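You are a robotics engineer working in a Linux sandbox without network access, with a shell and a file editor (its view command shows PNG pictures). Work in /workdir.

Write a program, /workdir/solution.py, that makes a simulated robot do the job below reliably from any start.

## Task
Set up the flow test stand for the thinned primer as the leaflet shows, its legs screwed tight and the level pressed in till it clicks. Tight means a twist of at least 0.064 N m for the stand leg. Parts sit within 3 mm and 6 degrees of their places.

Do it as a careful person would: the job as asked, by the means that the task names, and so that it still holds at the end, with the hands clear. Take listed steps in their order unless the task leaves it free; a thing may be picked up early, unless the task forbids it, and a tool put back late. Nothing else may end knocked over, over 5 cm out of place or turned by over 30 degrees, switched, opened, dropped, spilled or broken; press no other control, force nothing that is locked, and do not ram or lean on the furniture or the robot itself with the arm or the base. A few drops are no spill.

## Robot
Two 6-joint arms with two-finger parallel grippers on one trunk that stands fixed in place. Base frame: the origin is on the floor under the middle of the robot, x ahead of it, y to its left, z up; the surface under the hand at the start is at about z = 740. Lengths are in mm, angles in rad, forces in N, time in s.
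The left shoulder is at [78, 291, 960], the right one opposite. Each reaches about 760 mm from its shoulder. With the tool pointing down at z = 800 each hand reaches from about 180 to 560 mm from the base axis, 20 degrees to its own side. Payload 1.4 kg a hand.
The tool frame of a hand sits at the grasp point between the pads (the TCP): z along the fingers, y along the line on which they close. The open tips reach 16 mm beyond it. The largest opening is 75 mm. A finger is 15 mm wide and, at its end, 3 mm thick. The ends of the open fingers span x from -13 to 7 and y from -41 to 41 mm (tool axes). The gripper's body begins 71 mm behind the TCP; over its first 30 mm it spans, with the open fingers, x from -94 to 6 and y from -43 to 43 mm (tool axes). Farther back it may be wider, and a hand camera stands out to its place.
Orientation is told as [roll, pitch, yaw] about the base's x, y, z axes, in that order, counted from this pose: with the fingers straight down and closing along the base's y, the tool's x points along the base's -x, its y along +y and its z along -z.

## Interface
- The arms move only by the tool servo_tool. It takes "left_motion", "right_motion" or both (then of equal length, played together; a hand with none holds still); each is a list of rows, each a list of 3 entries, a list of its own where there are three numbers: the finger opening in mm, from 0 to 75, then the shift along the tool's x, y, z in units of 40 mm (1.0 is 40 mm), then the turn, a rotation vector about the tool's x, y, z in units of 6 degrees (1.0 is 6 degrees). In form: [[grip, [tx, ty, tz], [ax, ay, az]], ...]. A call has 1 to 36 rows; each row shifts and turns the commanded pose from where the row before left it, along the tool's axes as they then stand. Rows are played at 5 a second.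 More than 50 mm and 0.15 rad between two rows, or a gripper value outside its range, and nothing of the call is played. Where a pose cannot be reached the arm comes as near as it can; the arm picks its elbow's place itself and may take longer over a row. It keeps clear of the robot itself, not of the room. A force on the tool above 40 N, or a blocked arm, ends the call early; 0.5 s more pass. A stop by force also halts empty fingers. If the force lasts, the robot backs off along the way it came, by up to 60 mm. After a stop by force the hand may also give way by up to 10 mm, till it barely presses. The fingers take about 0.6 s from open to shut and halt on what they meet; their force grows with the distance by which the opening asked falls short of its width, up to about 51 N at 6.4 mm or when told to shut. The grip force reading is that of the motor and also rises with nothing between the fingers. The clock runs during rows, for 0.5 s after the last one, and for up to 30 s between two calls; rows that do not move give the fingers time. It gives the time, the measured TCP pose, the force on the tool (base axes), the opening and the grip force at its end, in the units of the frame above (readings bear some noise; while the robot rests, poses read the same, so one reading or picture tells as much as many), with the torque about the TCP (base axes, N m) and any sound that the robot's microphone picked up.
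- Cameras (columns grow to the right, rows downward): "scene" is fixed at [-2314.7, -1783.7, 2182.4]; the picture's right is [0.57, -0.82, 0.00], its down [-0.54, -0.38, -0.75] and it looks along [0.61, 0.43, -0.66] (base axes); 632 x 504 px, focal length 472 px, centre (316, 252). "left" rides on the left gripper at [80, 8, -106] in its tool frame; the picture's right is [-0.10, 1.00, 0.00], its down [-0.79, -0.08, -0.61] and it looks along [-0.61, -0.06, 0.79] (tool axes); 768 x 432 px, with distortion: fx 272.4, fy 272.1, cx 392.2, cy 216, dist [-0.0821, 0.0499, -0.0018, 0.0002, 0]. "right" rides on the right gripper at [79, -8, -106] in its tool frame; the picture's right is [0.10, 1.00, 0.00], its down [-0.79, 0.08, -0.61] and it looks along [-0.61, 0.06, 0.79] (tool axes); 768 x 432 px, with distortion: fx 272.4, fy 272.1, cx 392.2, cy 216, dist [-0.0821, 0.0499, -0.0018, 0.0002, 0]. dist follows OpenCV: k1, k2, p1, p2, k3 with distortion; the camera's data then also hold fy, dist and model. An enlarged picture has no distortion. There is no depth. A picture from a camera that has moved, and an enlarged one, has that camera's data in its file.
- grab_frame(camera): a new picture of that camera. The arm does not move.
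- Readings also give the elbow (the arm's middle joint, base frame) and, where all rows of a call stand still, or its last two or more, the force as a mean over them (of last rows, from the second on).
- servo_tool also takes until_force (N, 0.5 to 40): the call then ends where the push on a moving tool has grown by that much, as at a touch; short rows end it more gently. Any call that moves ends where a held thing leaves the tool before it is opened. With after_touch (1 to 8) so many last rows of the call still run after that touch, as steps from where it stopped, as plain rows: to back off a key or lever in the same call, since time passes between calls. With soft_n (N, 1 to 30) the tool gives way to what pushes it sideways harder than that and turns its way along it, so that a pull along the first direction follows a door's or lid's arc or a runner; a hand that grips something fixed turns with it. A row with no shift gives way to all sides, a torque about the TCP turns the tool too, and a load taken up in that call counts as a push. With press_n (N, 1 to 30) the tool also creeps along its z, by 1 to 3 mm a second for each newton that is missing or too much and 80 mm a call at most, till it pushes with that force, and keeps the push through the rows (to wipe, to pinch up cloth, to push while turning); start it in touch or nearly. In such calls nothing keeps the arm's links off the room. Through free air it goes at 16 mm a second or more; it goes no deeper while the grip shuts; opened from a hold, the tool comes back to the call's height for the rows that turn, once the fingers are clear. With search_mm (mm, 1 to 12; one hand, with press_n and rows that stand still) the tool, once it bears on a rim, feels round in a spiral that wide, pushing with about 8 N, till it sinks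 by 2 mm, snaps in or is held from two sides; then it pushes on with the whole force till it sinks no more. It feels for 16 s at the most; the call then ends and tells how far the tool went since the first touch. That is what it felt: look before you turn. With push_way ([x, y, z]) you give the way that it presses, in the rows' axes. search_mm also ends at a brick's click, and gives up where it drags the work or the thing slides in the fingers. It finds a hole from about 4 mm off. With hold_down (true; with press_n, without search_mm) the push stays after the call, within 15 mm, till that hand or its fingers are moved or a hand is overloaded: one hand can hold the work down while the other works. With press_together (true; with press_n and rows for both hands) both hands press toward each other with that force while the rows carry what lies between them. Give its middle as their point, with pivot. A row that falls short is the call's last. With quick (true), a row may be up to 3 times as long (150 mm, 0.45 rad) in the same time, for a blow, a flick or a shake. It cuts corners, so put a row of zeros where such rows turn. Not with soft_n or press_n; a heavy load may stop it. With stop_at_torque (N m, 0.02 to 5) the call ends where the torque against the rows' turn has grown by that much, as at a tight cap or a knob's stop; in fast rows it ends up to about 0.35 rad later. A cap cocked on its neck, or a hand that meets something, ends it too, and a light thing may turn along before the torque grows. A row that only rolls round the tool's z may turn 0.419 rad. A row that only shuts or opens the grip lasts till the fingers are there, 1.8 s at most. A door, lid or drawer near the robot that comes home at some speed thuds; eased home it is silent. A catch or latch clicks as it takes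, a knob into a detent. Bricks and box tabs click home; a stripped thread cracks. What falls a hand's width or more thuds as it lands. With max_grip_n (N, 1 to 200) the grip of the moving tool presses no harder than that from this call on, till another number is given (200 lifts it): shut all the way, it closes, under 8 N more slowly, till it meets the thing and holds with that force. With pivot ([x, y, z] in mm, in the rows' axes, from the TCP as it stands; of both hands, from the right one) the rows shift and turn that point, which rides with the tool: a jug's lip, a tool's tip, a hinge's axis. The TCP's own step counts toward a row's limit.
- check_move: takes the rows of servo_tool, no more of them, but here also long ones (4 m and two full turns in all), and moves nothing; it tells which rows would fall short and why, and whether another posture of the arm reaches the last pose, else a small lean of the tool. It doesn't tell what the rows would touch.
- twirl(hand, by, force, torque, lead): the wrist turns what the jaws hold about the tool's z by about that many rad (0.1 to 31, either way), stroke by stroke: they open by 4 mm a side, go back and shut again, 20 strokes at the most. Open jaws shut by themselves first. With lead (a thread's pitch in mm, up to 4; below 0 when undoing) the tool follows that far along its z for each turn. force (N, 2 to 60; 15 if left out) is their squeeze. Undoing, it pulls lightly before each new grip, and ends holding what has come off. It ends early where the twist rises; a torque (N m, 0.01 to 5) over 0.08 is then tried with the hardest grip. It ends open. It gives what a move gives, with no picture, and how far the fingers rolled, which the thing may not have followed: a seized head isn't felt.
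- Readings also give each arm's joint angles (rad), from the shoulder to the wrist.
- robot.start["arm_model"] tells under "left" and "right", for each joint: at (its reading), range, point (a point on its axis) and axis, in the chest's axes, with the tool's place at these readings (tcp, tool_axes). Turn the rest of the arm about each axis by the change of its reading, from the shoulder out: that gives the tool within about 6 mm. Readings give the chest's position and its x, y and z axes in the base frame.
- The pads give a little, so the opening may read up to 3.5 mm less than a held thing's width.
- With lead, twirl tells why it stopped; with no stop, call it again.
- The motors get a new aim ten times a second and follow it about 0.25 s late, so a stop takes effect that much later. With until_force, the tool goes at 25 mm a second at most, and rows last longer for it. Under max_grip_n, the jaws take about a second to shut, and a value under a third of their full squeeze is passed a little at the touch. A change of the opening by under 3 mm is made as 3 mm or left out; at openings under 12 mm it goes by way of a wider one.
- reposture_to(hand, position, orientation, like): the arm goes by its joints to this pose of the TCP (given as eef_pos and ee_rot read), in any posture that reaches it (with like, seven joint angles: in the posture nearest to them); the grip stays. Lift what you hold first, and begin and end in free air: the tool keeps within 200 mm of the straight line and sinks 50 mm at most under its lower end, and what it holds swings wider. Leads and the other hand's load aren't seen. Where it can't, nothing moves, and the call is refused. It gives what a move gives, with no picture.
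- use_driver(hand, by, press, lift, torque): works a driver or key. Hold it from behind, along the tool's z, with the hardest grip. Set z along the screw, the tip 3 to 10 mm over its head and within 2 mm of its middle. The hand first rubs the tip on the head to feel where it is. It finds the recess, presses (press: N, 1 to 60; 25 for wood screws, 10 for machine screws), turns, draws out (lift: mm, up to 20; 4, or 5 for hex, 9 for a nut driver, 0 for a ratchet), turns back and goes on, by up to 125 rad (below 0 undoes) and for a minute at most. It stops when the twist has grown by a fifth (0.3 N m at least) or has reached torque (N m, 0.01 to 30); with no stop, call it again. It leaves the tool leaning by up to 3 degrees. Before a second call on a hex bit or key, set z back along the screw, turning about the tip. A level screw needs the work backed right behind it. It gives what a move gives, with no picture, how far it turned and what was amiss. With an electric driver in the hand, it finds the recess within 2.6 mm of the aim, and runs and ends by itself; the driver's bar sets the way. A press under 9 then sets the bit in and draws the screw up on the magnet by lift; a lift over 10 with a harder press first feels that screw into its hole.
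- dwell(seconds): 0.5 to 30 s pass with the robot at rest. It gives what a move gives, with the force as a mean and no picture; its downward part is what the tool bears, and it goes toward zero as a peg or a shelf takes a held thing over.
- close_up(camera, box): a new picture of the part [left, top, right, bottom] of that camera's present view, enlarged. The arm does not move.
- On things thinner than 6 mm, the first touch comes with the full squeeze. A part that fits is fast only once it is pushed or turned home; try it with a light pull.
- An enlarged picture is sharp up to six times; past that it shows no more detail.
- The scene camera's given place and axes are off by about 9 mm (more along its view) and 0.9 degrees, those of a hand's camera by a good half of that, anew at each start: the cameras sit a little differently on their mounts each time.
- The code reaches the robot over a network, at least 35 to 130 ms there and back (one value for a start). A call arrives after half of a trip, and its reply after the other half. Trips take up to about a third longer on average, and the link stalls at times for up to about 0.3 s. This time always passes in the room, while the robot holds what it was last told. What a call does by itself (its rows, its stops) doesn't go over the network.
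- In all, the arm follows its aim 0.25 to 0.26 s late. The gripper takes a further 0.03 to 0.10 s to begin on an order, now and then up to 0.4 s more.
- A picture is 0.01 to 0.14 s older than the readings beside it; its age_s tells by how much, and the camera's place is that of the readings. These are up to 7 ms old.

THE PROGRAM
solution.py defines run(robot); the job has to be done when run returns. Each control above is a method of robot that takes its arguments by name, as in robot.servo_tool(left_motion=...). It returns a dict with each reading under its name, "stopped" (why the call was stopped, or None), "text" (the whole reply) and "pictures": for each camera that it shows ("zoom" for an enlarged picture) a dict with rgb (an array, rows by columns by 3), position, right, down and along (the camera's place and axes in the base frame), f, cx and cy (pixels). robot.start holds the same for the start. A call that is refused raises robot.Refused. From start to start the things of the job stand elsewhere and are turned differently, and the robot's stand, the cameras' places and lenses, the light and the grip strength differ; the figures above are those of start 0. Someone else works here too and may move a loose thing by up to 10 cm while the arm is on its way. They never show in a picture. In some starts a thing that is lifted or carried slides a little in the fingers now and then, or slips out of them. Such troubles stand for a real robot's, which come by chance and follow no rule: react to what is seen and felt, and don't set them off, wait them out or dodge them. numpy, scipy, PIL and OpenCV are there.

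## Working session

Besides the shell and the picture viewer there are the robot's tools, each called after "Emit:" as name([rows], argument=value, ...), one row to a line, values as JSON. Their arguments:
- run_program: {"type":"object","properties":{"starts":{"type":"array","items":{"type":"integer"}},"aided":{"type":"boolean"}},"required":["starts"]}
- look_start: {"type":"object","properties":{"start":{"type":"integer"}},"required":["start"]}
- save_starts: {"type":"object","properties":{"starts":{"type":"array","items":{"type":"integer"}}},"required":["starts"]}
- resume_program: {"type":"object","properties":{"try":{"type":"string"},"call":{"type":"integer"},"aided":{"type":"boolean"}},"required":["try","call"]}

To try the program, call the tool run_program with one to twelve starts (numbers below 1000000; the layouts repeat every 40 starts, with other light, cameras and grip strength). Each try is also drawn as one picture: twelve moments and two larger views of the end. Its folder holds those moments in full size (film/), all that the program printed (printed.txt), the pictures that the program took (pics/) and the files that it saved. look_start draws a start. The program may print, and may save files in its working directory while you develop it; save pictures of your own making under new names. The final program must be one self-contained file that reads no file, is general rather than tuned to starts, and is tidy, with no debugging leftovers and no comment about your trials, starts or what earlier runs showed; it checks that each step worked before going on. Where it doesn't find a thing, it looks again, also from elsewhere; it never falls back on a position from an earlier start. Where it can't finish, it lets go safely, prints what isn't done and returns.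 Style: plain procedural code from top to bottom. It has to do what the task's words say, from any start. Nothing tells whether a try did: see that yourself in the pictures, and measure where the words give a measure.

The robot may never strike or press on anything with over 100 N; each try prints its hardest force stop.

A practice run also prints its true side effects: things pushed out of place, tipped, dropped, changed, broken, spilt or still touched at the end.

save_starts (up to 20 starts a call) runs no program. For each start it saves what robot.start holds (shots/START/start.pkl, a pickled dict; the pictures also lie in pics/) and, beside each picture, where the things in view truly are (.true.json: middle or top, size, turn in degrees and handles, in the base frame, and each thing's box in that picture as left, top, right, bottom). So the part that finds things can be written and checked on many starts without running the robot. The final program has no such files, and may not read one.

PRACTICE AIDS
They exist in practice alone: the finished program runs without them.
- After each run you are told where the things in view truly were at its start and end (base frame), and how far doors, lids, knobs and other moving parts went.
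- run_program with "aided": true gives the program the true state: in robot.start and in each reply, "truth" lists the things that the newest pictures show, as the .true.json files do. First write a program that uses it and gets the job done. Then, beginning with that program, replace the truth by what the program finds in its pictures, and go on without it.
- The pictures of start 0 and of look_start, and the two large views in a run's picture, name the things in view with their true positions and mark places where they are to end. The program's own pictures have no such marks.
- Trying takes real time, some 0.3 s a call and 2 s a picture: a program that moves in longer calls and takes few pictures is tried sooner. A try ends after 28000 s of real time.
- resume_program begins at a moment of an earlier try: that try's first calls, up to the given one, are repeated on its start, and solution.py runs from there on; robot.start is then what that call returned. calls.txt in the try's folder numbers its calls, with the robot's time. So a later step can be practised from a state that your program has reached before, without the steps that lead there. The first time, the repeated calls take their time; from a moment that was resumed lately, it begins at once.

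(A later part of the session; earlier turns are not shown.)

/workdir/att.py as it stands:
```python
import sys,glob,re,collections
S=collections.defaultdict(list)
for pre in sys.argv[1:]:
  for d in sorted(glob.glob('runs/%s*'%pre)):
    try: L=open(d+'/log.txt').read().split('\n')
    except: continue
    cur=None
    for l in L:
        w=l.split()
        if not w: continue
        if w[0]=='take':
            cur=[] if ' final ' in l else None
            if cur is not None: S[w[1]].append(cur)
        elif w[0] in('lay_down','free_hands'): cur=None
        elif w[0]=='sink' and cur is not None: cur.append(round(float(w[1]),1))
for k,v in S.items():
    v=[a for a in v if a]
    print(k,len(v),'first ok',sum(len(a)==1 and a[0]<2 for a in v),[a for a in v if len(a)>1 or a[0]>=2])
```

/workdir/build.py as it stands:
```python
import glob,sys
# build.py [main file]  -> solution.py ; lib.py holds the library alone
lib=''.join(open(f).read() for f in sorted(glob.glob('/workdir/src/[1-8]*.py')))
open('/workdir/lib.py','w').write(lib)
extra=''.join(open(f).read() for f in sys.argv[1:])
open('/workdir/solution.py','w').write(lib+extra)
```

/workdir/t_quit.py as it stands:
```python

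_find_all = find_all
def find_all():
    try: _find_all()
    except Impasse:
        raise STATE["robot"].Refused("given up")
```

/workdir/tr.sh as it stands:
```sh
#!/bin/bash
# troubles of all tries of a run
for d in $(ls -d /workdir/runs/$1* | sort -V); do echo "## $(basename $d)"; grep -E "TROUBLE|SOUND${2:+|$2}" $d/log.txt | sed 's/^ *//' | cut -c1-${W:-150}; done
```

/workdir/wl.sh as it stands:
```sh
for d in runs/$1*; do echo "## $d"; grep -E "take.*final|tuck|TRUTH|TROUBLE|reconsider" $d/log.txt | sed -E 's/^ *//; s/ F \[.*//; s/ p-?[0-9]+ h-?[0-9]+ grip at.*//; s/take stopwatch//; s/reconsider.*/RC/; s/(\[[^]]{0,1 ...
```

```bash
cd /workdir; for d in runs/061*; do echo "## $d"; awk '/DROP/{p=1} p' $d/log.txt | grep -E "DROP|TROUBLE|search|reconsider|gone" | grep -v "on purpose" | sed -E 's/^ *//; s/ c[0-9]+ t[0-9]+//' | cut -c1-110; done
```

```text
## runs/061_start41
DROP stopwatch (4.6 -105.1 53.5 t9 h-0)
DROP beaker (-120.8 34.4 20.5 t0 h-0)
DROP ring (2.3 195.7 153.8 t3 h1)
DROP level (-216.1 -173.7 26.1 t1 h0)
gone: level
search level (-197.9 -201.9 22.9 t159 h151) 10s
TROUBLE in inspect the level is not where it should be 
gone: level
search level (-191.3 -89.5 11.8 t91 h-93) 10s
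DROP cup (27.1 -155.3 167.0 t1 h1)
gone: cup
search cup (90.4 -138.1 21.7 t82 h-93) 48s
reconsider cup (90.4 -137.9 21.7 t82 h-84) -> (90.3 -138.1 21.7 t82 h-84) own 23.32 rival 23.94 5s
TROUBLE in inspect the cup is not where it should be 
gone: cup
search cup (-177.5 -2.0 4.0 t48 h157) 11s
DROP sieve (-76.2 -108.1 142.2 t6 h81)
gone: sieve
search sieve None 17s
search sieve None 16s
search sieve None 8s
search sieve None 6s
TROUBLE in find_all these are not to be seen: sieve 
## runs/061_start42
DROP level (-80.4 -237.1 33.1 t0 h1)
gone: level
search level (-68.6 -219.1 17.2 t90 h-97) 59s
reconsider level (-68.7 -219.1 17.0 t90 h-94) -> (-68.6 -219.1 17.1 t90 h-94) own 16.23 rival 16.78 5s
DROP stopwatch (3.9 -108.6 52.0 t9 h-0)
TROUBLE in inspect the stopwatch is not where it should be 
TROUBLE in inspect the stopwatch is not where it should be 
reconsider stopwatch (4.9 -104.5 15.6 t1 h-0) -> (5.8 -105.2 12.7 t0 h0) own 24.76 rival 24.91 5s
DROP beaker (-121.6 52.3 51.4 t0 h0)
gone: beaker
search beaker (-107.5 81.2 26.0 t84 h26) 41s
DROP ring (5.3 98.3 159.8 t4 h1)
gone: ring
search ring (-29.2 83.8 66.5 t108 h99) 81s
reconsider ring (-29.6 81.8 67.1 t108 h101) -> (-29.5 84.0 66.5 t108 h101) own 15.69 rival 15.81 10s
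TROUBLE in fetch no hand can get at the ring 
reconsider ring (-28.5 84.8 67.0 t108 h101) -> (-29.1 83.8 66.3 t108 h113) own 13.36 rival 14.60 9s
TROUBLE in fetch no hand can get at the ring 
reconsider ring (-28.4 83.8 67.1 t108 h113) -> (-28.9 84.3 66.6 t109 h111) own 8.02 rival 8.62 8s
TROUBLE in fetch no hand can get at the ring 
## runs/061_start43
DROP stopwatch (-173.6 40.6 60.0 t19 h-96)
gone: stopwatch
search stopwatch (-187.3 38.0 5.3 t2 h-142) 6s
DROP beaker (-43.1 319.5 37.9 t0 h0)
gone: beaker
search beaker (-51.4 362.9 25.7 t90 h102) 29s
DROP ring (11.5 63.9 164.3 t2 h1)
gone: ring
gone: cup
search ring (-110.2 48.6 7.3 t6 h-41) 13s
search cup (-150.4 -66.7 21.9 t82 h-93) 10s
DROP level (-140.3 -157.8 87.7 t0 h0)
gone: level
search level (-114.9 -180.0 22.8 t163 h100) 48s
DROP cup (-149.7 -70.1 35.8 t81 h-83)
DROP sieve (-88.1 -11.9 175.8 t0 h96)
gone: sieve
search sieve (-119.0 20.3 28.0 t180 h-108) 13s
TROUBLE in inspect the sieve is not where it should be 
gone: sieve
search sieve (-216.6 -144.2 0.2 t0 h-72) 8s
## runs/061_start46
DROP stopwatch (-1.0 -114.1 57.6 t8 h-1)
gone: stopwatch
search stopwatch (5.2 -116.4 17.7 t13 h0) 6s
TROUBLE in take the fingers missed the stopwatch 
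DROP beaker (-20.9 -6.4 100.3 t0 h74)
gone: beaker
search beaker (-11.0 -13.6 37.2 t81 h38) 32s
reconsider beaker (-10.9 -13.6 36.8 t81 h45) -> (-11.0 -13.7 37.2 t81 h45) own 39.88 rival 40.10 7s
DROP ring (8.9 148.5 177.7 t2 h0)
DROP level (-129.4 100.4 37.0 t1 h-0)
gone: level
search level (-127.6 99.6 3.3 t51 h0) 10s
DROP cup (-3.4 -9.4 162.0 t1 h-31)
gone: cup
search cup (1.0 -0.1 80.2 t0 h-60) 34s
DROP sieve (-2.8 -281.7 128.9 t1 h-132)
gone: sieve
search sieve (-89.5 -340.3 28.0 t180 h-180) 14s
TROUBLE in inspect the sieve is not where it should be 
TROUBLE in travel the right arm finds no free way 
gone: sieve
search sieve (-170.0 -70.1 0.3 t0 h-144) 9s
## runs/061_start47
DROP stopwatch (-115.4 -71.3 30.3 t1 h-2)
reconsider stopwatch (4.2 -104.3 15.0 t1 h-1) -> (4.4 -105.4 12.5 t0 h-1) own 20.84 rival 20.89 4s
DROP beaker (-54.5 2.0 81.4 t0 h-10)
gone: beaker
search beaker (-211.4 82.6 26.5 t92 h24) 12s
DROP ring (-2.7 14.4 155.6 t2 h0)
DROP level (-88.1 -31.7 160.8 t0 h-15)
gone: level
search level (-87.2 -29.5 2.9 t50 h57) 48s
TROUBLE in inspect the level is not where it should be 
gone: level
search level (-194.6 62.3 11.8 t91 h-83) 41s
DROP cup (35.5 -116.8 161.3 t0 h30)
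gone: cup
search cup (140.2 -133.0 66.6 t180 h180) 21s
reconsider cup (141.2 -132.3 66.0 t180 h-180) -> (140.3 -132.9 66.5 t180 h180) own 30.73 rival 30.76 4s
TROUBLE in take the right arm was stopped: stopped in row 5 (right hand): the held thing left the tool; the co
DROP sieve (-112.8 -301.5 33.0 t12 h-90)
## runs/061_start49
DROP stopwatch (-86.9 -288.7 98.7 t8 h-150)
gone: stopwatch
search stopwatch (-100.6 -318.0 0.3 t1 h-175) 8s
DROP beaker (-43.4 17.9 126.0 t0 h15)
gone: beaker
search beaker None 45s
search beaker None 40s
search beaker None 41s
search beaker None 39s
TROUBLE in find_all these are not to be seen: beaker 
```

```bash
cd /workdir; ls runs | tail -7; ls runs/061_start42/film | tail -3; ./lg 061_start42 | tail -12 | cut -c1-160; cat sheet.py | head -20
```

```text
060_start69
061_start41
061_start42
061_start43
061_start46
061_start47
061_start49
09_1354s.png
10_1581s.png
11_1838s.png
   reconsider ring (-28.5 84.8 67.0 t108 h101) -> (-29.1 83.8 66.3 t108 h113) own 13.36 rival 14.60 9s
  TROUBLE in fetch no hand can get at the ring c938 t1774 
free_hands c938 t1774
find_all c938 t1774
placed: ['stopwatch', 'leg 1', 'leg 2', 'leg 3', 'beaker']
== checkpoint found c960 t1804
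  fetch ring c962 t1811
    peer [-28. 79. 65.] c962 t1811
   reconsider ring (-28.4 83.8 67.1 t108 h113) -> (-28.9 84.3 66.6 t109 h111) own 8.02 rival 8.62 8s
  TROUBLE in fetch no hand can get at the ring c972 t1837 
free_hands c972 t1837
free_hands c972 t1837
import sys,glob,cv2,numpy as np
# sheet.py rundir [indices or a-b] 
d=sorted(glob.glob('/workdir/runs/'+sys.argv[1]+'*'))[-1]; fs=sorted(glob.glob(d+'/o*.jpg'))
idx=[]
for a in sys.argv[2:]:
    idx+=list(range(int(a.split(':')[0]),int(a.split(':')[1]))) if ':' in a else [int(a)]
if idx: fs=[fs[i] for i in idx if i<len(fs)]
cols=2 if len(fs)<=6 else 3; w=768 if cols==2 else 560
ims=[cv2.resize(cv2.imread(f),(w,w*9//16),interpolation=cv2.INTER_AREA) for f in fs]
while len(ims)%cols: ims.append(ims[0]*0)
cv2.imwrite('/workdir/v/a.png',np.vstack([np.hstack(ims[i:i+cols]) for i in range(0,len(ims),cols)])); print(d,len(fs))
```

```bash
cd /workdir; n=$(ls runs/061_start42/o*.jpg | wc -l); python3 sheet.py 061_start42 $((n-2)) $((n-1))
```

```text
/workdir/runs/061_start42 2
```

View /workdir/v/a.png

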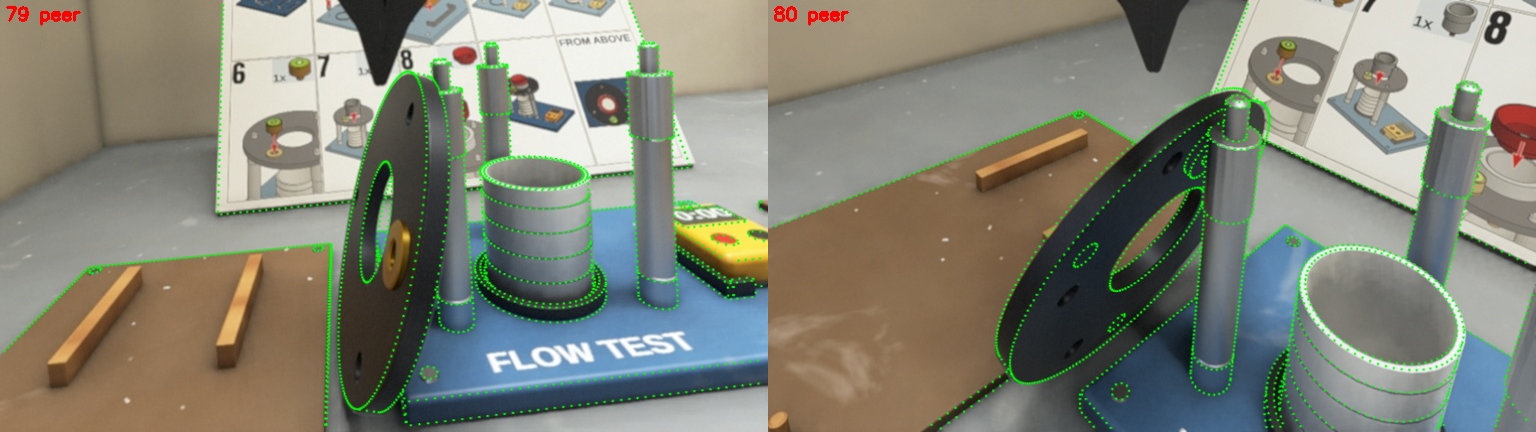

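```bash
cd /workdir; python3 build.py t_common.py t_quit.py; cp -r src src_v62
```

```text
(no output)
```

Emit:
run_program(starts=[50,51,52,53,54,55,56,57,58,59])

```text
start 50: the program ran to its end; ended at 973 s after 565 calls; force stops 0; side effects: none; picture: runs/062_start50/film.png
truly, at the start (base frame, mm): catch beaker middle [517.0, 459.0, 770.0], turned -90.0 degrees; cup ring middle [490.0, 290.0, 763.0], turned -90.0 degrees; flow cup middle [578.0, -242.0, 773.0], turned -107.0 degrees; paint sieve middle [439.0, -263.0, 754.0], turned 15.0 degrees; stopwatch middle [313.0, 34.0, 749.0], turned 33.0 degrees; stand leg middle [330.0, 340.0, 808.0], turned -90.0 degrees; stand leg middle [330.0, 290.0, 808.0], turned -90.0 degrees; stand leg middle [330.0, 240.0, 808.0], turned -90.0 degrees; bubble level middle [608.0, 12.0, 750.0], turned -21.0 degrees; valve stem middle [325.0, -430.0, 773.0], turned -90.0 degrees; valve spring middle [325.0, -495.0, 764.0], turned -90.0 degrees; nozzle seal middle [325.0, -360.0, 757.0], turned -90.0 degrees; air cap middle [400.0, -355.0, 767.0], turned -90.0 degrees; air baffle middle [400.0, -425.0, 752.0], turned -90.0 degrees; paint nozzle middle [400.0, -495.0, 767.0], turned -90.0 degrees; air filter middle [485.0, -375.0, 767.0], turned -90.0 degrees
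truly, at the end (base frame, mm): catch beaker middle [480.0, 101.0, 782.0], turned 165.0 degrees; cup ring middle [481.0, 100.0, 868.0], turned -90.0 degrees; flow cup middle [480.0, 100.0, 853.0], turned -61.0 degrees; paint sieve middle [481.0, 101.0, 888.0], turned 66.0 degrees; stopwatch middle [485.0, -4.0, 761.0], turned -91.0 degrees; stand leg middle [457.0, 149.0, 814.0], turned -133.0 degrees; stand leg middle [457.0, 51.0, 814.0], turned -135.0 degrees; stand leg middle [534.0, 100.0, 814.0], turned -103.0 degrees; bubble level middle [433.0, 100.0, 875.0], turned 6.0 degrees; nozzle seal middle [325.0, -360.0, 757.0], turned -90.0 degrees; valve stem middle [325.0, -430.0, 773.0], turned -90.0 degrees; air cap middle [400.0, -355.0, 767.0], turned -90.0 degrees; air baffle middle [400.0, -425.0, 752.0], turned -90.0 degrees; valve spring middle [325.0, -495.0, 764.0], turned -90.0 degrees; air filter middle [485.0, -375.0, 767.0], turned -90.0 degrees; paint nozzle middle [400.0, -495.0, 767.0], turned -90.0 degrees

start 51: the program ran to its end; ended at 1320 s after 796 calls; force stops 0; side effects: none; picture: runs/062_start51/film.png
truly, at the start (base frame, mm): catch beaker middle [288.0, -51.0, 770.0], turned 84.0 degrees; cup ring middle [440.0, 290.0, 763.0], turned -90.0 degrees; flow cup middle [283.0, -219.0, 773.0], turned 117.0 degrees; paint sieve middle [247.0, 147.0, 754.0], turned -165.0 degrees; stopwatch middle [298.0, 39.0, 749.0], turned 86.0 degrees; stand leg middle [280.0, 340.0, 808.0], turned -90.0 degrees; stand leg middle [280.0, 290.0, 808.0], turned -90.0 degrees; stand leg middle [280.0, 240.0, 808.0], turned -90.0 degrees; bubble level middle [223.0, -29.0, 750.0], turned -147.0 degrees; air cap middle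 [350.0, -355.0, 767.0], turned -90.0 degrees; nozzle seal middle [275.0, -360.0, 757.0], turned -90.0 degrees; valve stem middle [275.0, -430.0, 773.0], turned -90.0 degrees; air filter middle [435.0, -375.0, 767.0], turned -90.0 degrees; air baffle middle [350.0, -425.0, 752.0], turned -90.0 degrees; valve spring middle [275.0, -495.0, 764.0], turned -90.0 degrees; paint nozzle middle [350.0, -495.0, 767.0], turned -90.0 degrees
truly, at the end (base frame, mm): catch beaker middle [430.0, 100.0, 782.0], turned 165.0 degrees; cup ring middle [431.0, 100.0, 868.0], turned -90.0 degrees; flow cup middle [431.0, 100.0, 853.0], turned 117.0 degrees; paint sieve middle [431.0, 100.0, 888.0], turned 49.0 degrees; stopwatch middle [435.0, -5.0, 761.0], turned -90.0 degrees; stand leg middle [407.0, 149.0, 814.0], turned -165.0 degrees; stand leg middle [407.0, 51.0, 814.0], turned -107.0 degrees; stand leg middle [484.0, 100.0, 814.0], turned -135.0 degrees; bubble level middle [383.0, 100.0, 875.0], turned -87.0 degrees; nozzle seal middle [275.0, -360.0, 757.0], turned -90.0 degrees; air cap middle [350.0, -355.0, 767.0], turned -90.0 degrees; valve stem middle [275.0, -430.0, 773.0], turned -90.0 degrees; air filter middle [435.0, -375.0, 767.0], turned -90.0 degrees; air baffle middle [350.0, -425.0, 752.0], turned -90.0 degrees; valve spring middle [275.0, -495.0, 764.0], turned -90.0 degrees; paint nozzle middle [350.0, -495.0, 767.0], turned -90.0 degrees

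start 52: the program ran to its end; ended at 1082 s after 623 calls; force stops 0; side effects: none; picture: runs/062_start52/film.png
truly, at the start (base frame, mm): catch beaker middle [418.0, 49.0, 770.0], turned 51.0 degrees; cup ring middle [540.0, 190.0, 763.0], turned -90.0 degrees; flow cup middle [598.0, -177.0, 773.0], turned 12.0 degrees; paint sieve middle [452.0, -180.0, 757.0], turned 79.0 degrees; stopwatch middle [352.0, -142.0, 749.0], turned 166.0 degrees; stand leg middle [380.0, 240.0, 808.0], turned -90.0 degrees; stand leg middle [380.0, 190.0, 808.0], turned -90.0 degrees; stand leg middle [380.0, 140.0, 808.0], turned -90.0 degrees; bubble level middle [437.0, -340.0, 750.0], turned -177.0 degrees; nozzle seal middle [375.0, -460.0, 757.0], turned -90.0 degrees; air cap middle [450.0, -455.0, 767.0], turned -90.0 degrees; valve stem middle [375.0, -530.0, 773.0], turned -90.0 degrees; air filter middle [535.0, -475.0, 767.0], turned -90.0 degrees; air baffle middle [450.0, -525.0, 752.0], turned -90.0 degrees; valve spring middle [375.0, -595.0, 764.0], turned -90.0 degrees
truly, at the end (base frame, mm): catch beaker middle [531.0, 0.0, 782.0], turned 37.0 degrees; cup ring middle [531.0, 0.0, 868.0], turned -90.0 degrees; flow cup middle [531.0, 1.0, 853.0], turned 42.0 degrees; paint sieve middle [531.0, 1.0, 888.0], turned 64.0 degrees; stopwatch middle [535.0, -105.0, 761.0], turned -90.0 degrees; stand leg middle [507.0, 49.0, 814.0], turned -105.0 degrees; stand leg middle [507.0, -49.0, 814.0], turned -120.0 degrees; stand leg middle [584.0, 0.0, 814.0], turned -106.0 degrees; bubble level middle [483.0, 0.0, 875.0], turned -117.0 degrees; nozzle seal middle [375.0, -460.0, 757.0], turned -90.0 degrees; air cap middle [450.0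, -455.0, 767.0], turned -90.0 degrees; valve stem middle [375.0, -530.0, 773.0], turned -90.0 degrees; air baffle middle [450.0, -525.0, 752.0], turned -90.0 degrees; air filter middle [535.0, -475.0, 767.0], turned -90.0 degrees; valve spring middle [375.0, -595.0, 764.0], turned -90.0 degrees

start 53: the program ran to its end; ended at 1163 s after 668 calls; force stops 0; side effects: none; picture: runs/062_start53/film.png
truly, at the start (base frame, mm): catch beaker middle [347.0, 371.0, 770.0], turned -156.0 degrees; cup ring middle [540.0, 240.0, 763.0], turned -90.0 degrees; flow cup middle [392.0, -54.0, 773.0], turned 77.0 degrees; paint sieve middle [425.0, -259.0, 754.0], turned -56.0 degrees; stopwatch middle [622.0, -289.0, 749.0], turned -52.0 degrees; stand leg middle [380.0, 290.0, 808.0], turned -90.0 degrees; stand leg middle [380.0, 240.0, 808.0], turned -90.0 degrees; stand leg middle [380.0, 190.0, 808.0], turned -90.0 degrees; bubble level middle [716.0, -203.0, 750.0], turned 118.0 degrees; valve stem middle [375.0, -480.0, 773.0], turned -90.0 degrees; nozzle seal middle [375.0, -410.0, 757.0], turned -90.0 degrees; valve spring middle [375.0, -545.0, 764.0], turned -90.0 degrees; air cap middle [450.0, -405.0, 767.0], turned -90.0 degrees; air baffle middle [450.0, -475.0, 752.0], turned -90.0 degrees; paint nozzle middle [450.0, -545.0, 767.0], turned -90.0 degrees; air filter middle [535.0, -425.0, 767.0], turned -90.0 degrees
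truly, at the end (base frame, mm): catch beaker middle [530.0, 49.0, 782.0], turned 118.0 degrees; cup ring middle [531.0, 50.0, 868.0], turned -90.0 degrees; flow cup middle [531.0, 50.0, 853.0], turned 106.0 degrees; paint sieve middle [531.0, 51.0, 888.0], turned -26.0 degrees; stopwatch middle [535.0, -54.0, 761.0], turned -91.0 degrees; stand leg middle [507.0, 99.0, 814.0], turned -120.0 degrees; stand leg middle [507.0, 1.0, 814.0], turned -123.0 degrees; stand leg middle [584.0, 50.0, 814.0], turned -105.0 degrees; bubble level middle [483.0, 50.0, 875.0], turned 143.0 degrees; nozzle seal middle [375.0, -410.0, 757.0], turned -90.0 degrees; air cap middle [450.0, -405.0, 767.0], turned -90.0 degrees; valve stem middle [375.0, -480.0, 773.0], turned -90.0 degrees; air baffle middle [450.0, -475.0, 752.0], turned -90.0 degrees; air filter middle [535.0, -425.0, 767.0], turned -90.0 degrees; valve spring middle [375.0, -545.0, 764.0], turned -90.0 degrees; paint nozzle middle [450.0, -545.0, 767.0], turned -90.0 degrees

start 54: the program ran to its end; ended at 1200 s after 675 calls; force stops 0; side effects: none; picture: runs/062_start54/film.png
truly, at the start (base frame, mm): catch beaker middle [330.0, 92.0, 770.0], turned -157.0 degrees; cup ring middle [490.0, 240.0, 763.0], turned -90.0 degrees; flow cup middle [495.0, -290.0, 766.0], turned 179.0 degrees; paint sieve middle [397.0, -309.0, 754.0], turned -29.0 degrees; stopwatch middle [355.0, -74.0, 749.0], turned 83.0 degrees; stand leg middle [330.0, 290.0, 808.0], turned -90.0 degrees; stand leg middle [330.0, 240.0, 808.0], turned -90.0 degrees; stand leg middle [330.0, 190.0, 808.0], turned -90.0 degrees; bubble level middle [602.0, 100.0, 750.0], turned 124.0 degrees; air cap middle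 [400.0, -405.0, 767.0], turned -90.0 degrees; nozzle seal middle [325.0, -410.0, 757.0], turned -90.0 degrees; air filter middle [485.0, -425.0, 767.0], turned -90.0 degrees; valve stem middle [325.0, -480.0, 773.0], turned -90.0 degrees; leaflet middle [746.0, -65.0, 873.0], turned -82.0 degrees; air baffle middle [400.0, -475.0, 752.0], turned -90.0 degrees
truly, at the end (base frame, mm): catch beaker middle [479.0, 50.0, 782.0], turned 112.0 degrees; cup ring middle [481.0, 50.0, 868.0], turned -90.0 degrees; flow cup middle [481.0, 50.0, 853.0], turned -90.0 degrees; paint sieve middle [481.0, 50.0, 888.0], turned 38.0 degrees; stopwatch middle [486.0, -54.0, 761.0], turned -91.0 degrees; stand leg middle [457.0, 99.0, 814.0], turned -120.0 degrees; stand leg middle [457.0, 1.0, 814.0], turned -119.0 degrees; stand leg middle [534.0, 50.0, 814.0], turned -30.0 degrees; bubble level middle [433.0, 50.0, 875.0], turned -137.0 degrees; nozzle seal middle [325.0, -410.0, 757.0], turned -90.0 degrees; air cap middle [400.0, -405.0, 767.0], turned -90.0 degrees; valve stem middle [325.0, -480.0, 773.0], turned -90.0 degrees; air baffle middle [400.0, -475.0, 752.0], turned -90.0 degrees; air filter middle [485.0, -425.0, 767.0], turned -90.0 degrees; valve spring middle [325.0, -545.0, 764.0], turned -90.0 degrees; paint nozzle middle [400.0, -545.0, 767.0], turned -90.0 degrees

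start 55: the program ran to its end; ended at 1172 s after 741 calls; force stops 0; side effects: none; picture: runs/062_start55/film.png
truly, at the start (base frame, mm): catch beaker middle [400.0, 5.0, 770.0], turned 0.0 degrees; cup ring middle [540.0, 190.0, 763.0], turned -90.0 degrees; flow cup middle [359.0, -131.0, 773.0], turned -163.0 degrees; paint sieve middle [469.0, -345.0, 754.0], turned 44.0 degrees; stopwatch middle [373.0, -361.0, 749.0], turned -27.0 degrees; stand leg middle [380.0, 240.0, 808.0], turned -90.0 degrees; stand leg middle [380.0, 190.0, 808.0], turned -90.0 degrees; stand leg middle [380.0, 140.0, 808.0], turned -90.0 degrees; bubble level middle [640.0, -84.0, 750.0], turned 23.0 degrees; nozzle seal middle [375.0, -460.0, 757.0], turned -90.0 degrees; air cap middle [450.0, -455.0, 767.0], turned -90.0 degrees; valve stem middle [375.0, -530.0, 773.0], turned -90.0 degrees
truly, at the end (base frame, mm): catch beaker middle [531.0, 0.0, 782.0], turned -16.0 degrees; cup ring middle [531.0, 0.0, 868.0], turned -90.0 degrees; flow cup middle [531.0, 0.0, 853.0], turned -163.0 degrees; paint sieve middle [531.0, 0.0, 888.0], turned 92.0 degrees; stopwatch middle [535.0, -105.0, 761.0], turned -90.0 degrees; stand leg middle [507.0, 49.0, 814.0], turned -104.0 degrees; stand leg middle [507.0, -49.0, 814.0], turned -120.0 degrees; stand leg middle [584.0, 0.0, 814.0], turned -105.0 degrees; bubble level middle [483.0, 0.0, 875.0], turned 37.0 degrees; nozzle seal middle [375.0, -460.0, 757.0], turned -90.0 degrees; air cap middle [450.0, -455.0, 767.0], turned -90.0 degrees; valve stem middle [375.0, -530.0, 773.0], turned -90.0 degrees; air baffle middle [450.0, -525.0, 752.0], turned -90.0 degrees; air filter middle [535.0, -475.0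, 767.0], turned -90.0 degrees; valve spring middle [375.0, -595.0, 764.0], turned -90.0 degrees

start 56: the program ran to its end; ended at 1679 s after 1089 calls; force stops 0; side effects: none; picture: runs/062_start56/film.png
truly, at the start (base frame, mm): catch beaker middle [479.0, 120.0, 770.0], turned -38.0 degrees; cup ring middle [590.0, 340.0, 763.0], turned -90.0 degrees; flow cup middle [544.0, -31.0, 767.0], turned 105.0 degrees; paint sieve middle [544.0, -198.0, 754.0], turned 166.0 degrees; stopwatch middle [440.0, 15.0, 749.0], turned 3.0 degrees; stand leg middle [430.0, 390.0, 808.0], turned -90.0 degrees; stand leg middle [430.0, 340.0, 808.0], turned -90.0 degrees; stand leg middle [430.0, 290.0, 808.0], turned -90.0 degrees; bubble level middle [366.0, -145.0, 750.0], turned -176.0 degrees; nozzle seal middle [425.0, -310.0, 757.0], turned -90.0 degrees; air cap middle [500.0, -305.0, 767.0], turned -90.0 degrees; valve stem middle [425.0, -380.0, 773.0], turned -90.0 degrees; air baffle middle [500.0, -375.0, 752.0], turned -90.0 degrees; air filter middle [585.0, -325.0, 767.0], turned -90.0 degrees; valve spring middle [425.0, -445.0, 764.0], turned -90.0 degrees; paint nozzle middle [500.0, -445.0, 767.0], turned -90.0 degrees
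truly, at the end (base frame, mm): catch beaker middle [581.0, 150.0, 782.0], turned -86.0 degrees; cup ring middle [581.0, 150.0, 868.0], turned -90.0 degrees; flow cup middle [581.0, 150.0, 853.0], turned 143.0 degrees; paint sieve middle [581.0, 150.0, 888.0], turned -119.0 degrees; stopwatch middle [586.0, 46.0, 761.0], turned -90.0 degrees; stand leg middle [557.0, 199.0, 814.0], turned -121.0 degrees; stand leg middle [557.0, 101.0, 814.0], turned -135.0 degrees; stand leg middle [634.0, 150.0, 814.0], turned -105.0 degrees; bubble level middle [533.0, 150.0, 875.0], turned -131.0 degrees; nozzle seal middle [425.0, -310.0, 757.0], turned -90.0 degrees; valve stem middle [425.0, -380.0, 773.0], turned -90.0 degrees; air cap middle [500.0, -305.0, 767.0], turned -90.0 degrees; valve spring middle [425.0, -445.0, 764.0], turned -90.0 degrees; air baffle middle [500.0, -375.0, 752.0], turned -90.0 degrees; paint nozzle middle [500.0, -445.0, 767.0], turned -90.0 degrees; air filter middle [585.0, -325.0, 767.0], turned -90.0 degrees

start 57: the program ran to its end; ended at 1300 s after 767 calls; force stops 0; side effects: none; picture: runs/062_start57/film.png
truly, at the start (base frame, mm): catch beaker middle [427.0, 18.0, 770.0], turned 69.0 degrees; cup ring middle [590.0, 190.0, 763.0], turned -90.0 degrees; flow cup middle [687.0, -1.0, 766.0], turned 143.0 degrees; paint sieve middle [364.0, -313.0, 754.0], turned 128.0 degrees; stopwatch middle [444.0, -117.0, 749.0], turned 96.0 degrees; stand leg middle [430.0, 240.0, 808.0], turned -90.0 degrees; stand leg middle [430.0, 190.0, 808.0], turned -90.0 degrees; stand leg middle [430.0, 140.0, 808.0], turned -90.0 degrees; bubble level middle [527.0, -158.0, 750.0], turned -90.0 degrees
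truly, at the end (base frame, mm): catch beaker middle [579.0, 0.0, 782.0], turned 100.0 degrees; cup ring middle [581.0, 0.0, 868.0], turned -90.0 degrees; flow cup middle [580.0, 0.0, 853.0], turned -138.0 degrees; paint sieve middle [581.0, 0.0, 888.0], turned 144.0 degrees; stopwatch middle [584.0, -104.0, 761.0], turned -90.0 degrees; stand leg middle [557.0, 49.0, 814.0], turned -105.0 degrees; stand leg middle [557.0, -49.0, 814.0], turned -120.0 degrees; stand leg middle [634.0, 0.0, 814.0], turned -104.0 degrees; bubble level middle [533.0, 0.0, 875.0], turned -135.0 degrees; nozzle seal middle [425.0, -460.0, 757.0], turned -90.0 degrees; air cap middle [500.0, -455.0, 767.0], turned -90.0 degrees; valve stem middle [425.0, -530.0, 773.0], turned -90.0 degrees; air baffle middle [500.0, -525.0, 752.0], turned -90.0 degrees; valve spring middle [425.0, -595.0, 764.0], turned -90.0 degrees

start 58: the program ran to its end; ended at 1412 s after 783 calls; force stops 0; side effects: none; picture: runs/062_start58/film.png
truly, at the start (base frame, mm): catch beaker middle [308.0, 205.0, 770.0], turned 7.0 degrees; cup ring middle [490.0, 340.0, 763.0], turned -90.0 degrees; flow cup middle [598.0, 30.0, 766.0], turned -76.0 degrees; paint sieve middle [427.0, -194.0, 754.0], turned 178.0 degrees; stopwatch middle [331.0, 110.0, 749.0], turned 133.0 degrees; stand leg middle [330.0, 390.0, 808.0], turned -90.0 degrees; stand leg middle [330.0, 340.0, 808.0], turned -90.0 degrees; stand leg middle [330.0, 290.0, 808.0], turned -90.0 degrees; bubble level middle [368.0, 204.0, 750.0], turned 33.0 degrees; nozzle seal middle [325.0, -310.0, 757.0], turned -90.0 degrees; air cap middle [400.0, -305.0, 767.0], turned -90.0 degrees; valve stem middle [325.0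, -380.0, 773.0], turned -90.0 degrees; air filter middle [485.0, -325.0, 767.0], turned -90.0 degrees; air baffle middle [400.0, -375.0, 752.0], turned -90.0 degrees
truly, at the end (base frame, mm): catch beaker middle [480.0, 151.0, 782.0], turned 71.0 degrees; cup ring middle [481.0, 150.0, 868.0], turned -90.0 degrees; flow cup middle [481.0, 151.0, 853.0], turned 12.0 degrees; paint sieve middle [480.0, 150.0, 888.0], turned -93.0 degrees; stopwatch middle [485.0, 45.0, 761.0], turned -91.0 degrees; stand leg middle [457.0, 199.0, 814.0], turned -135.0 degrees; stand leg middle [457.0, 101.0, 814.0], turned -135.0 degrees; stand leg middle [534.0, 150.0, 814.0], turned -49.0 degrees; bubble level middle [433.0, 150.0, 875.0], turned 48.0 degrees; nozzle seal middle [325.0, -310.0, 757.0], turned -90.0 degrees; valve stem middle [325.0, -380.0, 773.0], turned -90.0 degrees; air cap middle [400.0, -305.0, 767.0], turned -90.0 degrees; air baffle middle [400.0, -375.0, 752.0], turned -90.0 degrees; valve spring middle [325.0, -445.0, 764.0], turned -90.0 degrees; air filter middle [485.0, -325.0, 767.0], turned -90.0 degrees; paint nozzle middle [400.0, -445.0, 767.0], turned -90.0 degrees

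start 59: the program ran to its end; ended at 1869 s after 1156 calls; force stops 0; side effects: none; picture: runs/062_start59/film.png
truly, at the start (base frame, mm): catch beaker middle [429.0, 63.0, 770.0], turned 16.0 degrees; cup ring middle [590.0, 240.0, 763.0], turned -90.0 degrees; flow cup middle [402.0, -45.0, 773.0], turned 64.0 degrees; paint sieve middle [631.0, -298.0, 754.0], turned -20.0 degrees; stopwatch middle [409.0, -307.0, 749.0], turned -65.0 degrees; stand leg middle [430.0, 290.0, 808.0], turned -90.0 degrees; stand leg middle [430.0, 240.0, 808.0], turned -90.0 degrees; stand leg middle [430.0, 190.0, 808.0], turned -90.0 degrees; bubble level middle [703.0, 23.0, 750.0], turned -169.0 degrees; nozzle seal middle [425.0, -410.0, 757.0], turned -90.0 degrees; air cap middle [500.0, -405.0, 767.0], turned -90.0 degrees; valve stem middle [425.0, -480.0, 773.0], turned -90.0 degrees; air baffle middle [500.0, -475.0, 752.0], turned -90.0 degrees
truly, at the end (base frame, mm): catch beaker middle [581.0, 50.0, 782.0], turned 4.0 degrees; cup ring middle [581.0, 50.0, 868.0], turned -90.0 degrees; flow cup middle [581.0, 50.0, 853.0], turned 93.0 degrees; paint sieve middle [581.0, 50.0, 888.0], turned 28.0 degrees; stopwatch middle [586.0, -55.0, 761.0], turned -90.0 degrees; stand leg middle [557.0, 99.0, 814.0], turned -120.0 degrees; stand leg middle [557.0, 1.0, 814.0], turned -120.0 degrees; stand leg middle [634.0, 50.0, 814.0], turned -105.0 degrees; bubble level middle [533.0, 50.0, 875.0], turned 138.0 degrees; nozzle seal middle [425.0, -410.0, 757.0], turned -90.0 degrees; valve stem middle [425.0, -480.0, 773.0], turned -90.0 degrees; air cap middle [500.0, -405.0, 767.0], turned -90.0 degrees; air baffle middle [500.0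, -475.0, 752.0], turned -90.0 degrees; valve spring middle [425.0, -545.0, 764.0], turned -90.0 degrees; air filter middle [585.0, -425.0, 767.0], turned -90.0 degrees; paint nozzle middle [500.0, -545.0, 767.0], turned -90.0 degrees
```

```bash
cd /workdir; W=120 ./tr.sh 062 "reconsider|gone" | grep -v "SOUND.*snap"; python3 att.py 062
```

```text
## 062_start50
## 062_start51
TROUBLE in inspect the beaker is not where it should be c365 t694 
gone: beaker
SOUND thud stopped in row 9 (left hand): the held thing left the thud c687
TROUBLE in travel the left arm was stopped: stopped in row 9 (left hand): the held thing left the tool; the commanded po
gone: sieve
## 062_start52
## 062_start53
TROUBLE in take the left arm was stopped: stopped in row 6 (left hand): the held thing left the tool; the commanded pose
gone: ring
## 062_start54
TROUBLE in take the level lies otherwise than it seemed c444 t845 
## 062_start55
TROUBLE in bear_down the right arm was stopped: stopped in row 4 (right hand): the arm was blocked (hand on something ou
## 062_start56
reconsider leg 3 (-23.1 49.2 15.7 t0 h-0) -> (-22.9 49.1 15.4 t0 h-0) own 28.80 rival 28.96 5s
TROUBLE in inspect the stopwatch is not where it should be c353 t682 
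gone: stopwatch
TROUBLE in put the stopwatch does not go into its place c563 t947 
TROUBLE in travel the right arm was stopped: stopped in row 9 (right hand): the held thing left the tool; the commanded 
gone: stopwatch
reconsider stopwatch (1.9 -105.1 15.1 t1 h-0) -> (5.7 -104.4 12.5 t0 h-0) own 26.94 rival 27.05 4s
## 062_start57
reconsider stopwatch (3.5 -103.8 14.9 t0 h0) -> (3.8 -104.7 12.7 t0 h0) own 28.41 rival 28.49 4s
TROUBLE in bear_down the right arm was stopped: stopped in row 4 (right hand): the arm was blocked (hand on something ou
## 062_start58
TROUBLE in travel the left arm was stopped: stopped in row 6 (left hand): the held thing left the tool; the commanded po
gone: leg 1
TROUBLE in take the left arm was stopped: stopped in row 7 (left hand): the held thing left the tool; the commanded pose
TROUBLE in inspect the cup is not where it should be c550 t1028 
gone: cup
TROUBLE in travel the left arm was stopped: stopped in row 1 (left hand): the held thing left the tool; the commanded po
gone: sieve
## 062_start59
TROUBLE in inspect the level is not where it should be c64 t133 
gone: level
TROUBLE in travel the right arm was stopped: stopped in row 3 (right hand): the held thing left the tool; the commanded 
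gone: stopwatch
TROUBLE in take the right arm was stopped: stopped in row 8 (right hand): the held thing left the tool; the commanded po
gone: stopwatch
TROUBLE in take the right arm was stopped: stopped in row 7 (right hand): the held thing left the tool; the commanded po
gone: stopwatch
reconsider stopwatch (6.1 -104.3 15.6 t8 h1) -> (6.0 -105.3 16.6 t8 h1) own 34.12 rival 34.13 4s
reconsider stopwatch (5.1 -104.7 14.5 t1 h0) -> (5.4 -105.2 12.7 t0 h0) own 29.98 rival 30.00 4s
reconsider level (-45.7 -0.8 124.9 t3 h0) -> (-48.3 0.4 126.0 t0 h0) own 47.90 rival -0.00 2s
leg 30 first ok 29 [[10.7, -0.3]]
stopwatch 12 first ok 10 [[0.7, -0.4, -0.0, -0.0, 0.3, 0.7, 1.2], [-0.0, -1.7, -0.4, -0.9]]
beaker 10 first ok 9 [[2.4, 2.4, 2.3, 2.2, 2.0, -0.1]]
ring 10 first ok 10 []
level 10 first ok 10 []
cup 10 first ok 7 [[27.1, 26.8, 26.4, 0.9], [2.7, 2.0, 23.7, 1.1], [24.0, 23.3, -0.0]]
sieve 10 first ok 10 []
```

```bash
cd /workdir; for s in 59 56; do echo "## $s"; awk '/take stopwatch/{p=1} /checkpoint beaker/{p=0} p' runs/062_start$s/log.txt | grep -E "take|took|tuck|inspect|TROUBLE|search|put|held" | sed -E 's/^ *//; s/ M \[[^]]*\] lean \[[^]]*\]//; s/stopwatch/sw/; s/the right arm was stopped: stopped in//; s/: the held.*//; s/ pic [0-9]+//' | cut -c1-120 | awk '!/^held/ || n++<5' | head -34; done; for s in 55 57; do grep -E "touch|bear|SOUND" runs/062_start$s/log.txt | sed -E 's/^ *//; s/ M \[[^]]*\]//; s/gap.*//' | cut -c1-130 | tail -5; done
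```

```text
## 59
take sw right 44 p19 h25 grip at [-3. 0. 24.] final c425 t817
inspect sw [0.63 0.59] (-170.6 -357.0 0.1 t0 h25) moved [0.1 0.6 0.1 0. 0. 0. ]
took F [ 0. 0.6 -0.1] gap 43.3 27N
put (3.9 -106.4 19.6 t9 h-0) p25 h0 c436 t836
TROUBLE in travel  row 3 (right hand)
put (-190.0 -350.0 0.0 t0 h30) p20 h29 c440 t843
held sw 0.10 moved [0. 0. 0. 0. 0. 0.] (-192.8 -348.3 22.9 t1 h30)
held sw 0.07 moved [0. 0. 0. 0. 0. 0.] (-181.8 -350.1 9.7 t2 h30)
search sw (-165.3 -358.5 0.9 t1 h22) 8s
take sw right 44 p20 h21 grip at [14. 0. 24.] final c498 t938
inspect sw [0.64 0.6 ] (-164.8 -358.2 0.1 t0 h21) moved [ 0.2 0.4 0.1 0. -0. 0.1]
TROUBLE in take  row 8 (right hand)
put (-190.0 -350.0 0.0 t0 h-30) p20 h-30 c511 t961
held sw 0.07 moved [0. 0. 0. 0. 0. 0.] (-193.4 -350.4 22.4 t1 h-30)
held sw 0.06 moved [0. 0. 0. 0. 0. 0.] (-182.2 -349.4 10.1 t2 h-30)
search sw (-183.3 -359.0 0.7 t0 h22) 7s
take sw right 60 p0 h-67 grip at [ 0. 0. 22.] final c569 t1058
inspect sw [0.61 0.6 ] (-183.6 -359.2 0.1 t0 h23) moved [-0.2 -0. 0. -0. -0. 0.2]
TROUBLE in take  row 7 (right hand)
put (-170.0 -350.0 0.0 t0 h180) p0 h90 c586 t1086
held sw 0.11 moved [0. 0. 0. 0. 0. 0.] (-172.3 -349.4 22.4 t1 h-180)
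search sw (-181.4 -360.8 0.9 t1 h5) 8s
take sw right 60 p19 h94 grip at [ -0. -12. 24.] final c644 t1187
inspect sw [0.59 0.58] (-181.2 -359.9 -0.1 t0 h5) moved [-0.5 1.3 -0.1 0. -0. -0.1]
took F [-0.3 0.3 -0.6] gap 59.6 21N
put (3.9 -106.4 21.1 t9 h-0) p27 h89 c657 t1210
tuck False [-1 -1] p26 h90 [-2.3 -5.1 4. -0. 0.4 -0.3] F [-0.5 -0.2 -0.3] gap 59.6 20N
tuck False [-1 -1] p26 h90 [-2.5 -4.6 4.3 -0.2 0.3 -0.1] F [ 1.2 1.3 -0.8] gap 59.6 21N
tuck False [-1 -1] p30 h90 [-0.7 -0.1 3.3 0.9 -0.7 0.1] F [ 2.8 4. -1.9] gap 59.6 21N
tuck True [-1 -1] p31 h89 [-0.2 0.2 1.2 1. -0.8 0.2] F [ 3.1 3.1 -1.9] gap 59.6 21N
inspect sw [0.58 0.64] (6.1 -104.3 15.6 t8 h1) moved [ 1. 0.8 3.6 0.7 -7.9 1. ]
take sw right 60 p-10 h-88 grip at [ 0. -1. 23.] final c763 t1345
inspect sw [0.64 0.54] (6.2 -105.8 15.1 t8 h1) moved [ 0.2 -0.5 -1.6 0.7 0.1 -0.2]
took F [-1.1 0.2 -0.9] gap 59.2 21N
## 56
take sw right 44 p40 h92 grip at [-6. 0. 23.] final c349 t675
TROUBLE in inspect the sw is not where it should be c353 t682 
search sw (-193.7 -108.4 1.2 t0 h95) 8s
take sw right 44 p40 h94 grip at [11. 0. 23.] final c386 t742
inspect sw [0.62 0.59] (-193.7 -107.5 0.1 t0 h95) moved [-0.2 0.3 0.1 0.1 0. 0. ]
took F [ 0.3 -0.7 -0.9] gap 43.5 25N
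put (3.9 -106.4 19.6 t9 h-0) p45 h0 c399 t764
held sw 0.50 moved [-1. -0.3 0.3 0.1 -1.1 -0.2] (4.4 -106.5 53.4 t9 h-0)
held sw 0.49 moved [-0.1 0.1 0.2 -0.1 0.2 0. ] (5.6 -105.6 31.7 t9 h-0)
tuck False [-1 -1] p45 h0 [-0.3 0.3 3.2 1. -0.8 0.1] F [ 0.7 0. -1.4] gap 43.5 24N
held sw 0.50 moved [-0.1 -0. 0.1 0.1 -0.2 -0. ] (3.6 -106.1 32.8 t8 h-1)
tuck False [-1 -1] p45 h0 [-0. -0.1 3.4 0.9 -1.1 -0. ] F [ 4.2 3.3 -1.7] gap 43.5 25N
held sw 0.52 moved [ 0.2 -0. -0.1 0.1 -0.3 -0. ] (8.2 -102.8 62.6 t10 h-1)
held sw 0.49 moved [-0.2 0.1 0.2 -0.2 0.1 0. ] (4.6 -106.6 31.6 t9 h-0)
tuck False [-1 -1] p44 h0 [ 0.1 -0.1 3.4 0.8 -0.8 0.1] F [ 3.2 2.8 -2. ] gap 43.5 24N
tuck False [-1 -1] p44 h0 [-0.1 0.2 3.2 0.9 -1.2 0. ] F [ 3.4 1.7 -2.1] gap 43.5 25N
tuck False [-1 -1] p44 h0 [-0. -0.1 4.6 0.6 -0.9 0.1] F [ 2.4 2.6 -1.6] gap 43.5 25N
tuck False [-1 -1] p40 h0 [-0.5 0.3 3.1 0.8 -0.4 -0.1] F [ 1.9 2.1 -2.5] gap 43.5 24N
tuck False [-1 -1] p40 h0 [-1.2 0.3 4.9 1.1 -0.7 0.2] F [ 2.5 3.6 -1.5] gap 43.2 24N
TROUBLE in put the sw does not go into its place c563 t947 
put (-170.0 -350.0 0.0 t0 h30) p34 h29 c565 t951
take sw right 44 p29 h29 grip at [-22. 0. 23.] final c604 t1012
inspect sw [0.6 0.6] (-165.2 -349.1 0.1 t0 h30) moved [ 0.9 0.6 0.1 0.1 -0.1 -0.1]
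took F [-0.1 0.1 -1.6] gap 43.2 24N
put (3.9 -106.4 21.1 t9 h-0) p35 h0 c616 t1032
TROUBLE in travel  row 9 (right hand)
search sw (-164.8 -124.0 0.7 t0 h-77) 12s
take sw left 44 p30 h-77 grip at [-22. 0. 23.] final c651 t1095
inspect sw [0.57 0.56] (-164.5 -125.2 0.1 t0 h-78) moved [ 0.4 -1.3 0. -0.1 0. -0.5]
took F [ 0.4 0.3 -2.2] gap 43.2 25N
put (3.9 -106.4 21.1 t9 h-0) p35 h0 c664 t1118
tuck True [-1 -1] p35 h1 [ 0.3 -0.8 2.3 0.3 -1. 0.5] F [ 5. 0.9 -1.7] gap 43.2 25N
inspect sw [0.56 0.55] (1.9 -105.1 15.1 t1 h-0) moved [-3.2 -0. 3.1 0. 0.8 -0.4]
bear 17 [-54.95 -0.18 137.79] F [-1.9 0.9 17.3] lean [ 1. 115. 73. 91. -12. -3.] 
bear 21 [-57.3 -0.29 135.08] F [-0.9 -0.5 21.5] lean [ -1. 142. 81. 115. -14. -1.] 
bear 25 [-57.62 -1.7 131.51] F [-1.9 -0.6 25.7] lean [ 2. 159. 104. 131. -17. -1.] 
SOUND snap stops so far: 1 stopped in row 4 (right hand): the arm snap c540
TROUBLE in bear_down the right arm was stopped: stopped in row 4 (right hand): the arm was blocked (hand on something outside); th
bear 17 [-51.36 -0.38 139.75] F [-2.9 -1.6 17.2] lean [ -1. 122. 74. 90. 6. 0.] 
bear 21 [-52.27 -0.05 138.16] F [-5. -3.4 21.9] lean [ -2. 146. 94. 107. 8. -1.] 
bear 25 [-54.57 -1.9 131.45] F [-3.6 -2.5 24.8] lean [ -0. 163. 110. 119. 5. -1.] 
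SOUND snap stops so far: 1 stopped in row 4 (right hand): the arm snap c637
TROUBLE in bear_down the right arm was stopped: stopped in row 4 (right hand): the arm was blocked (hand on something outside); th
```

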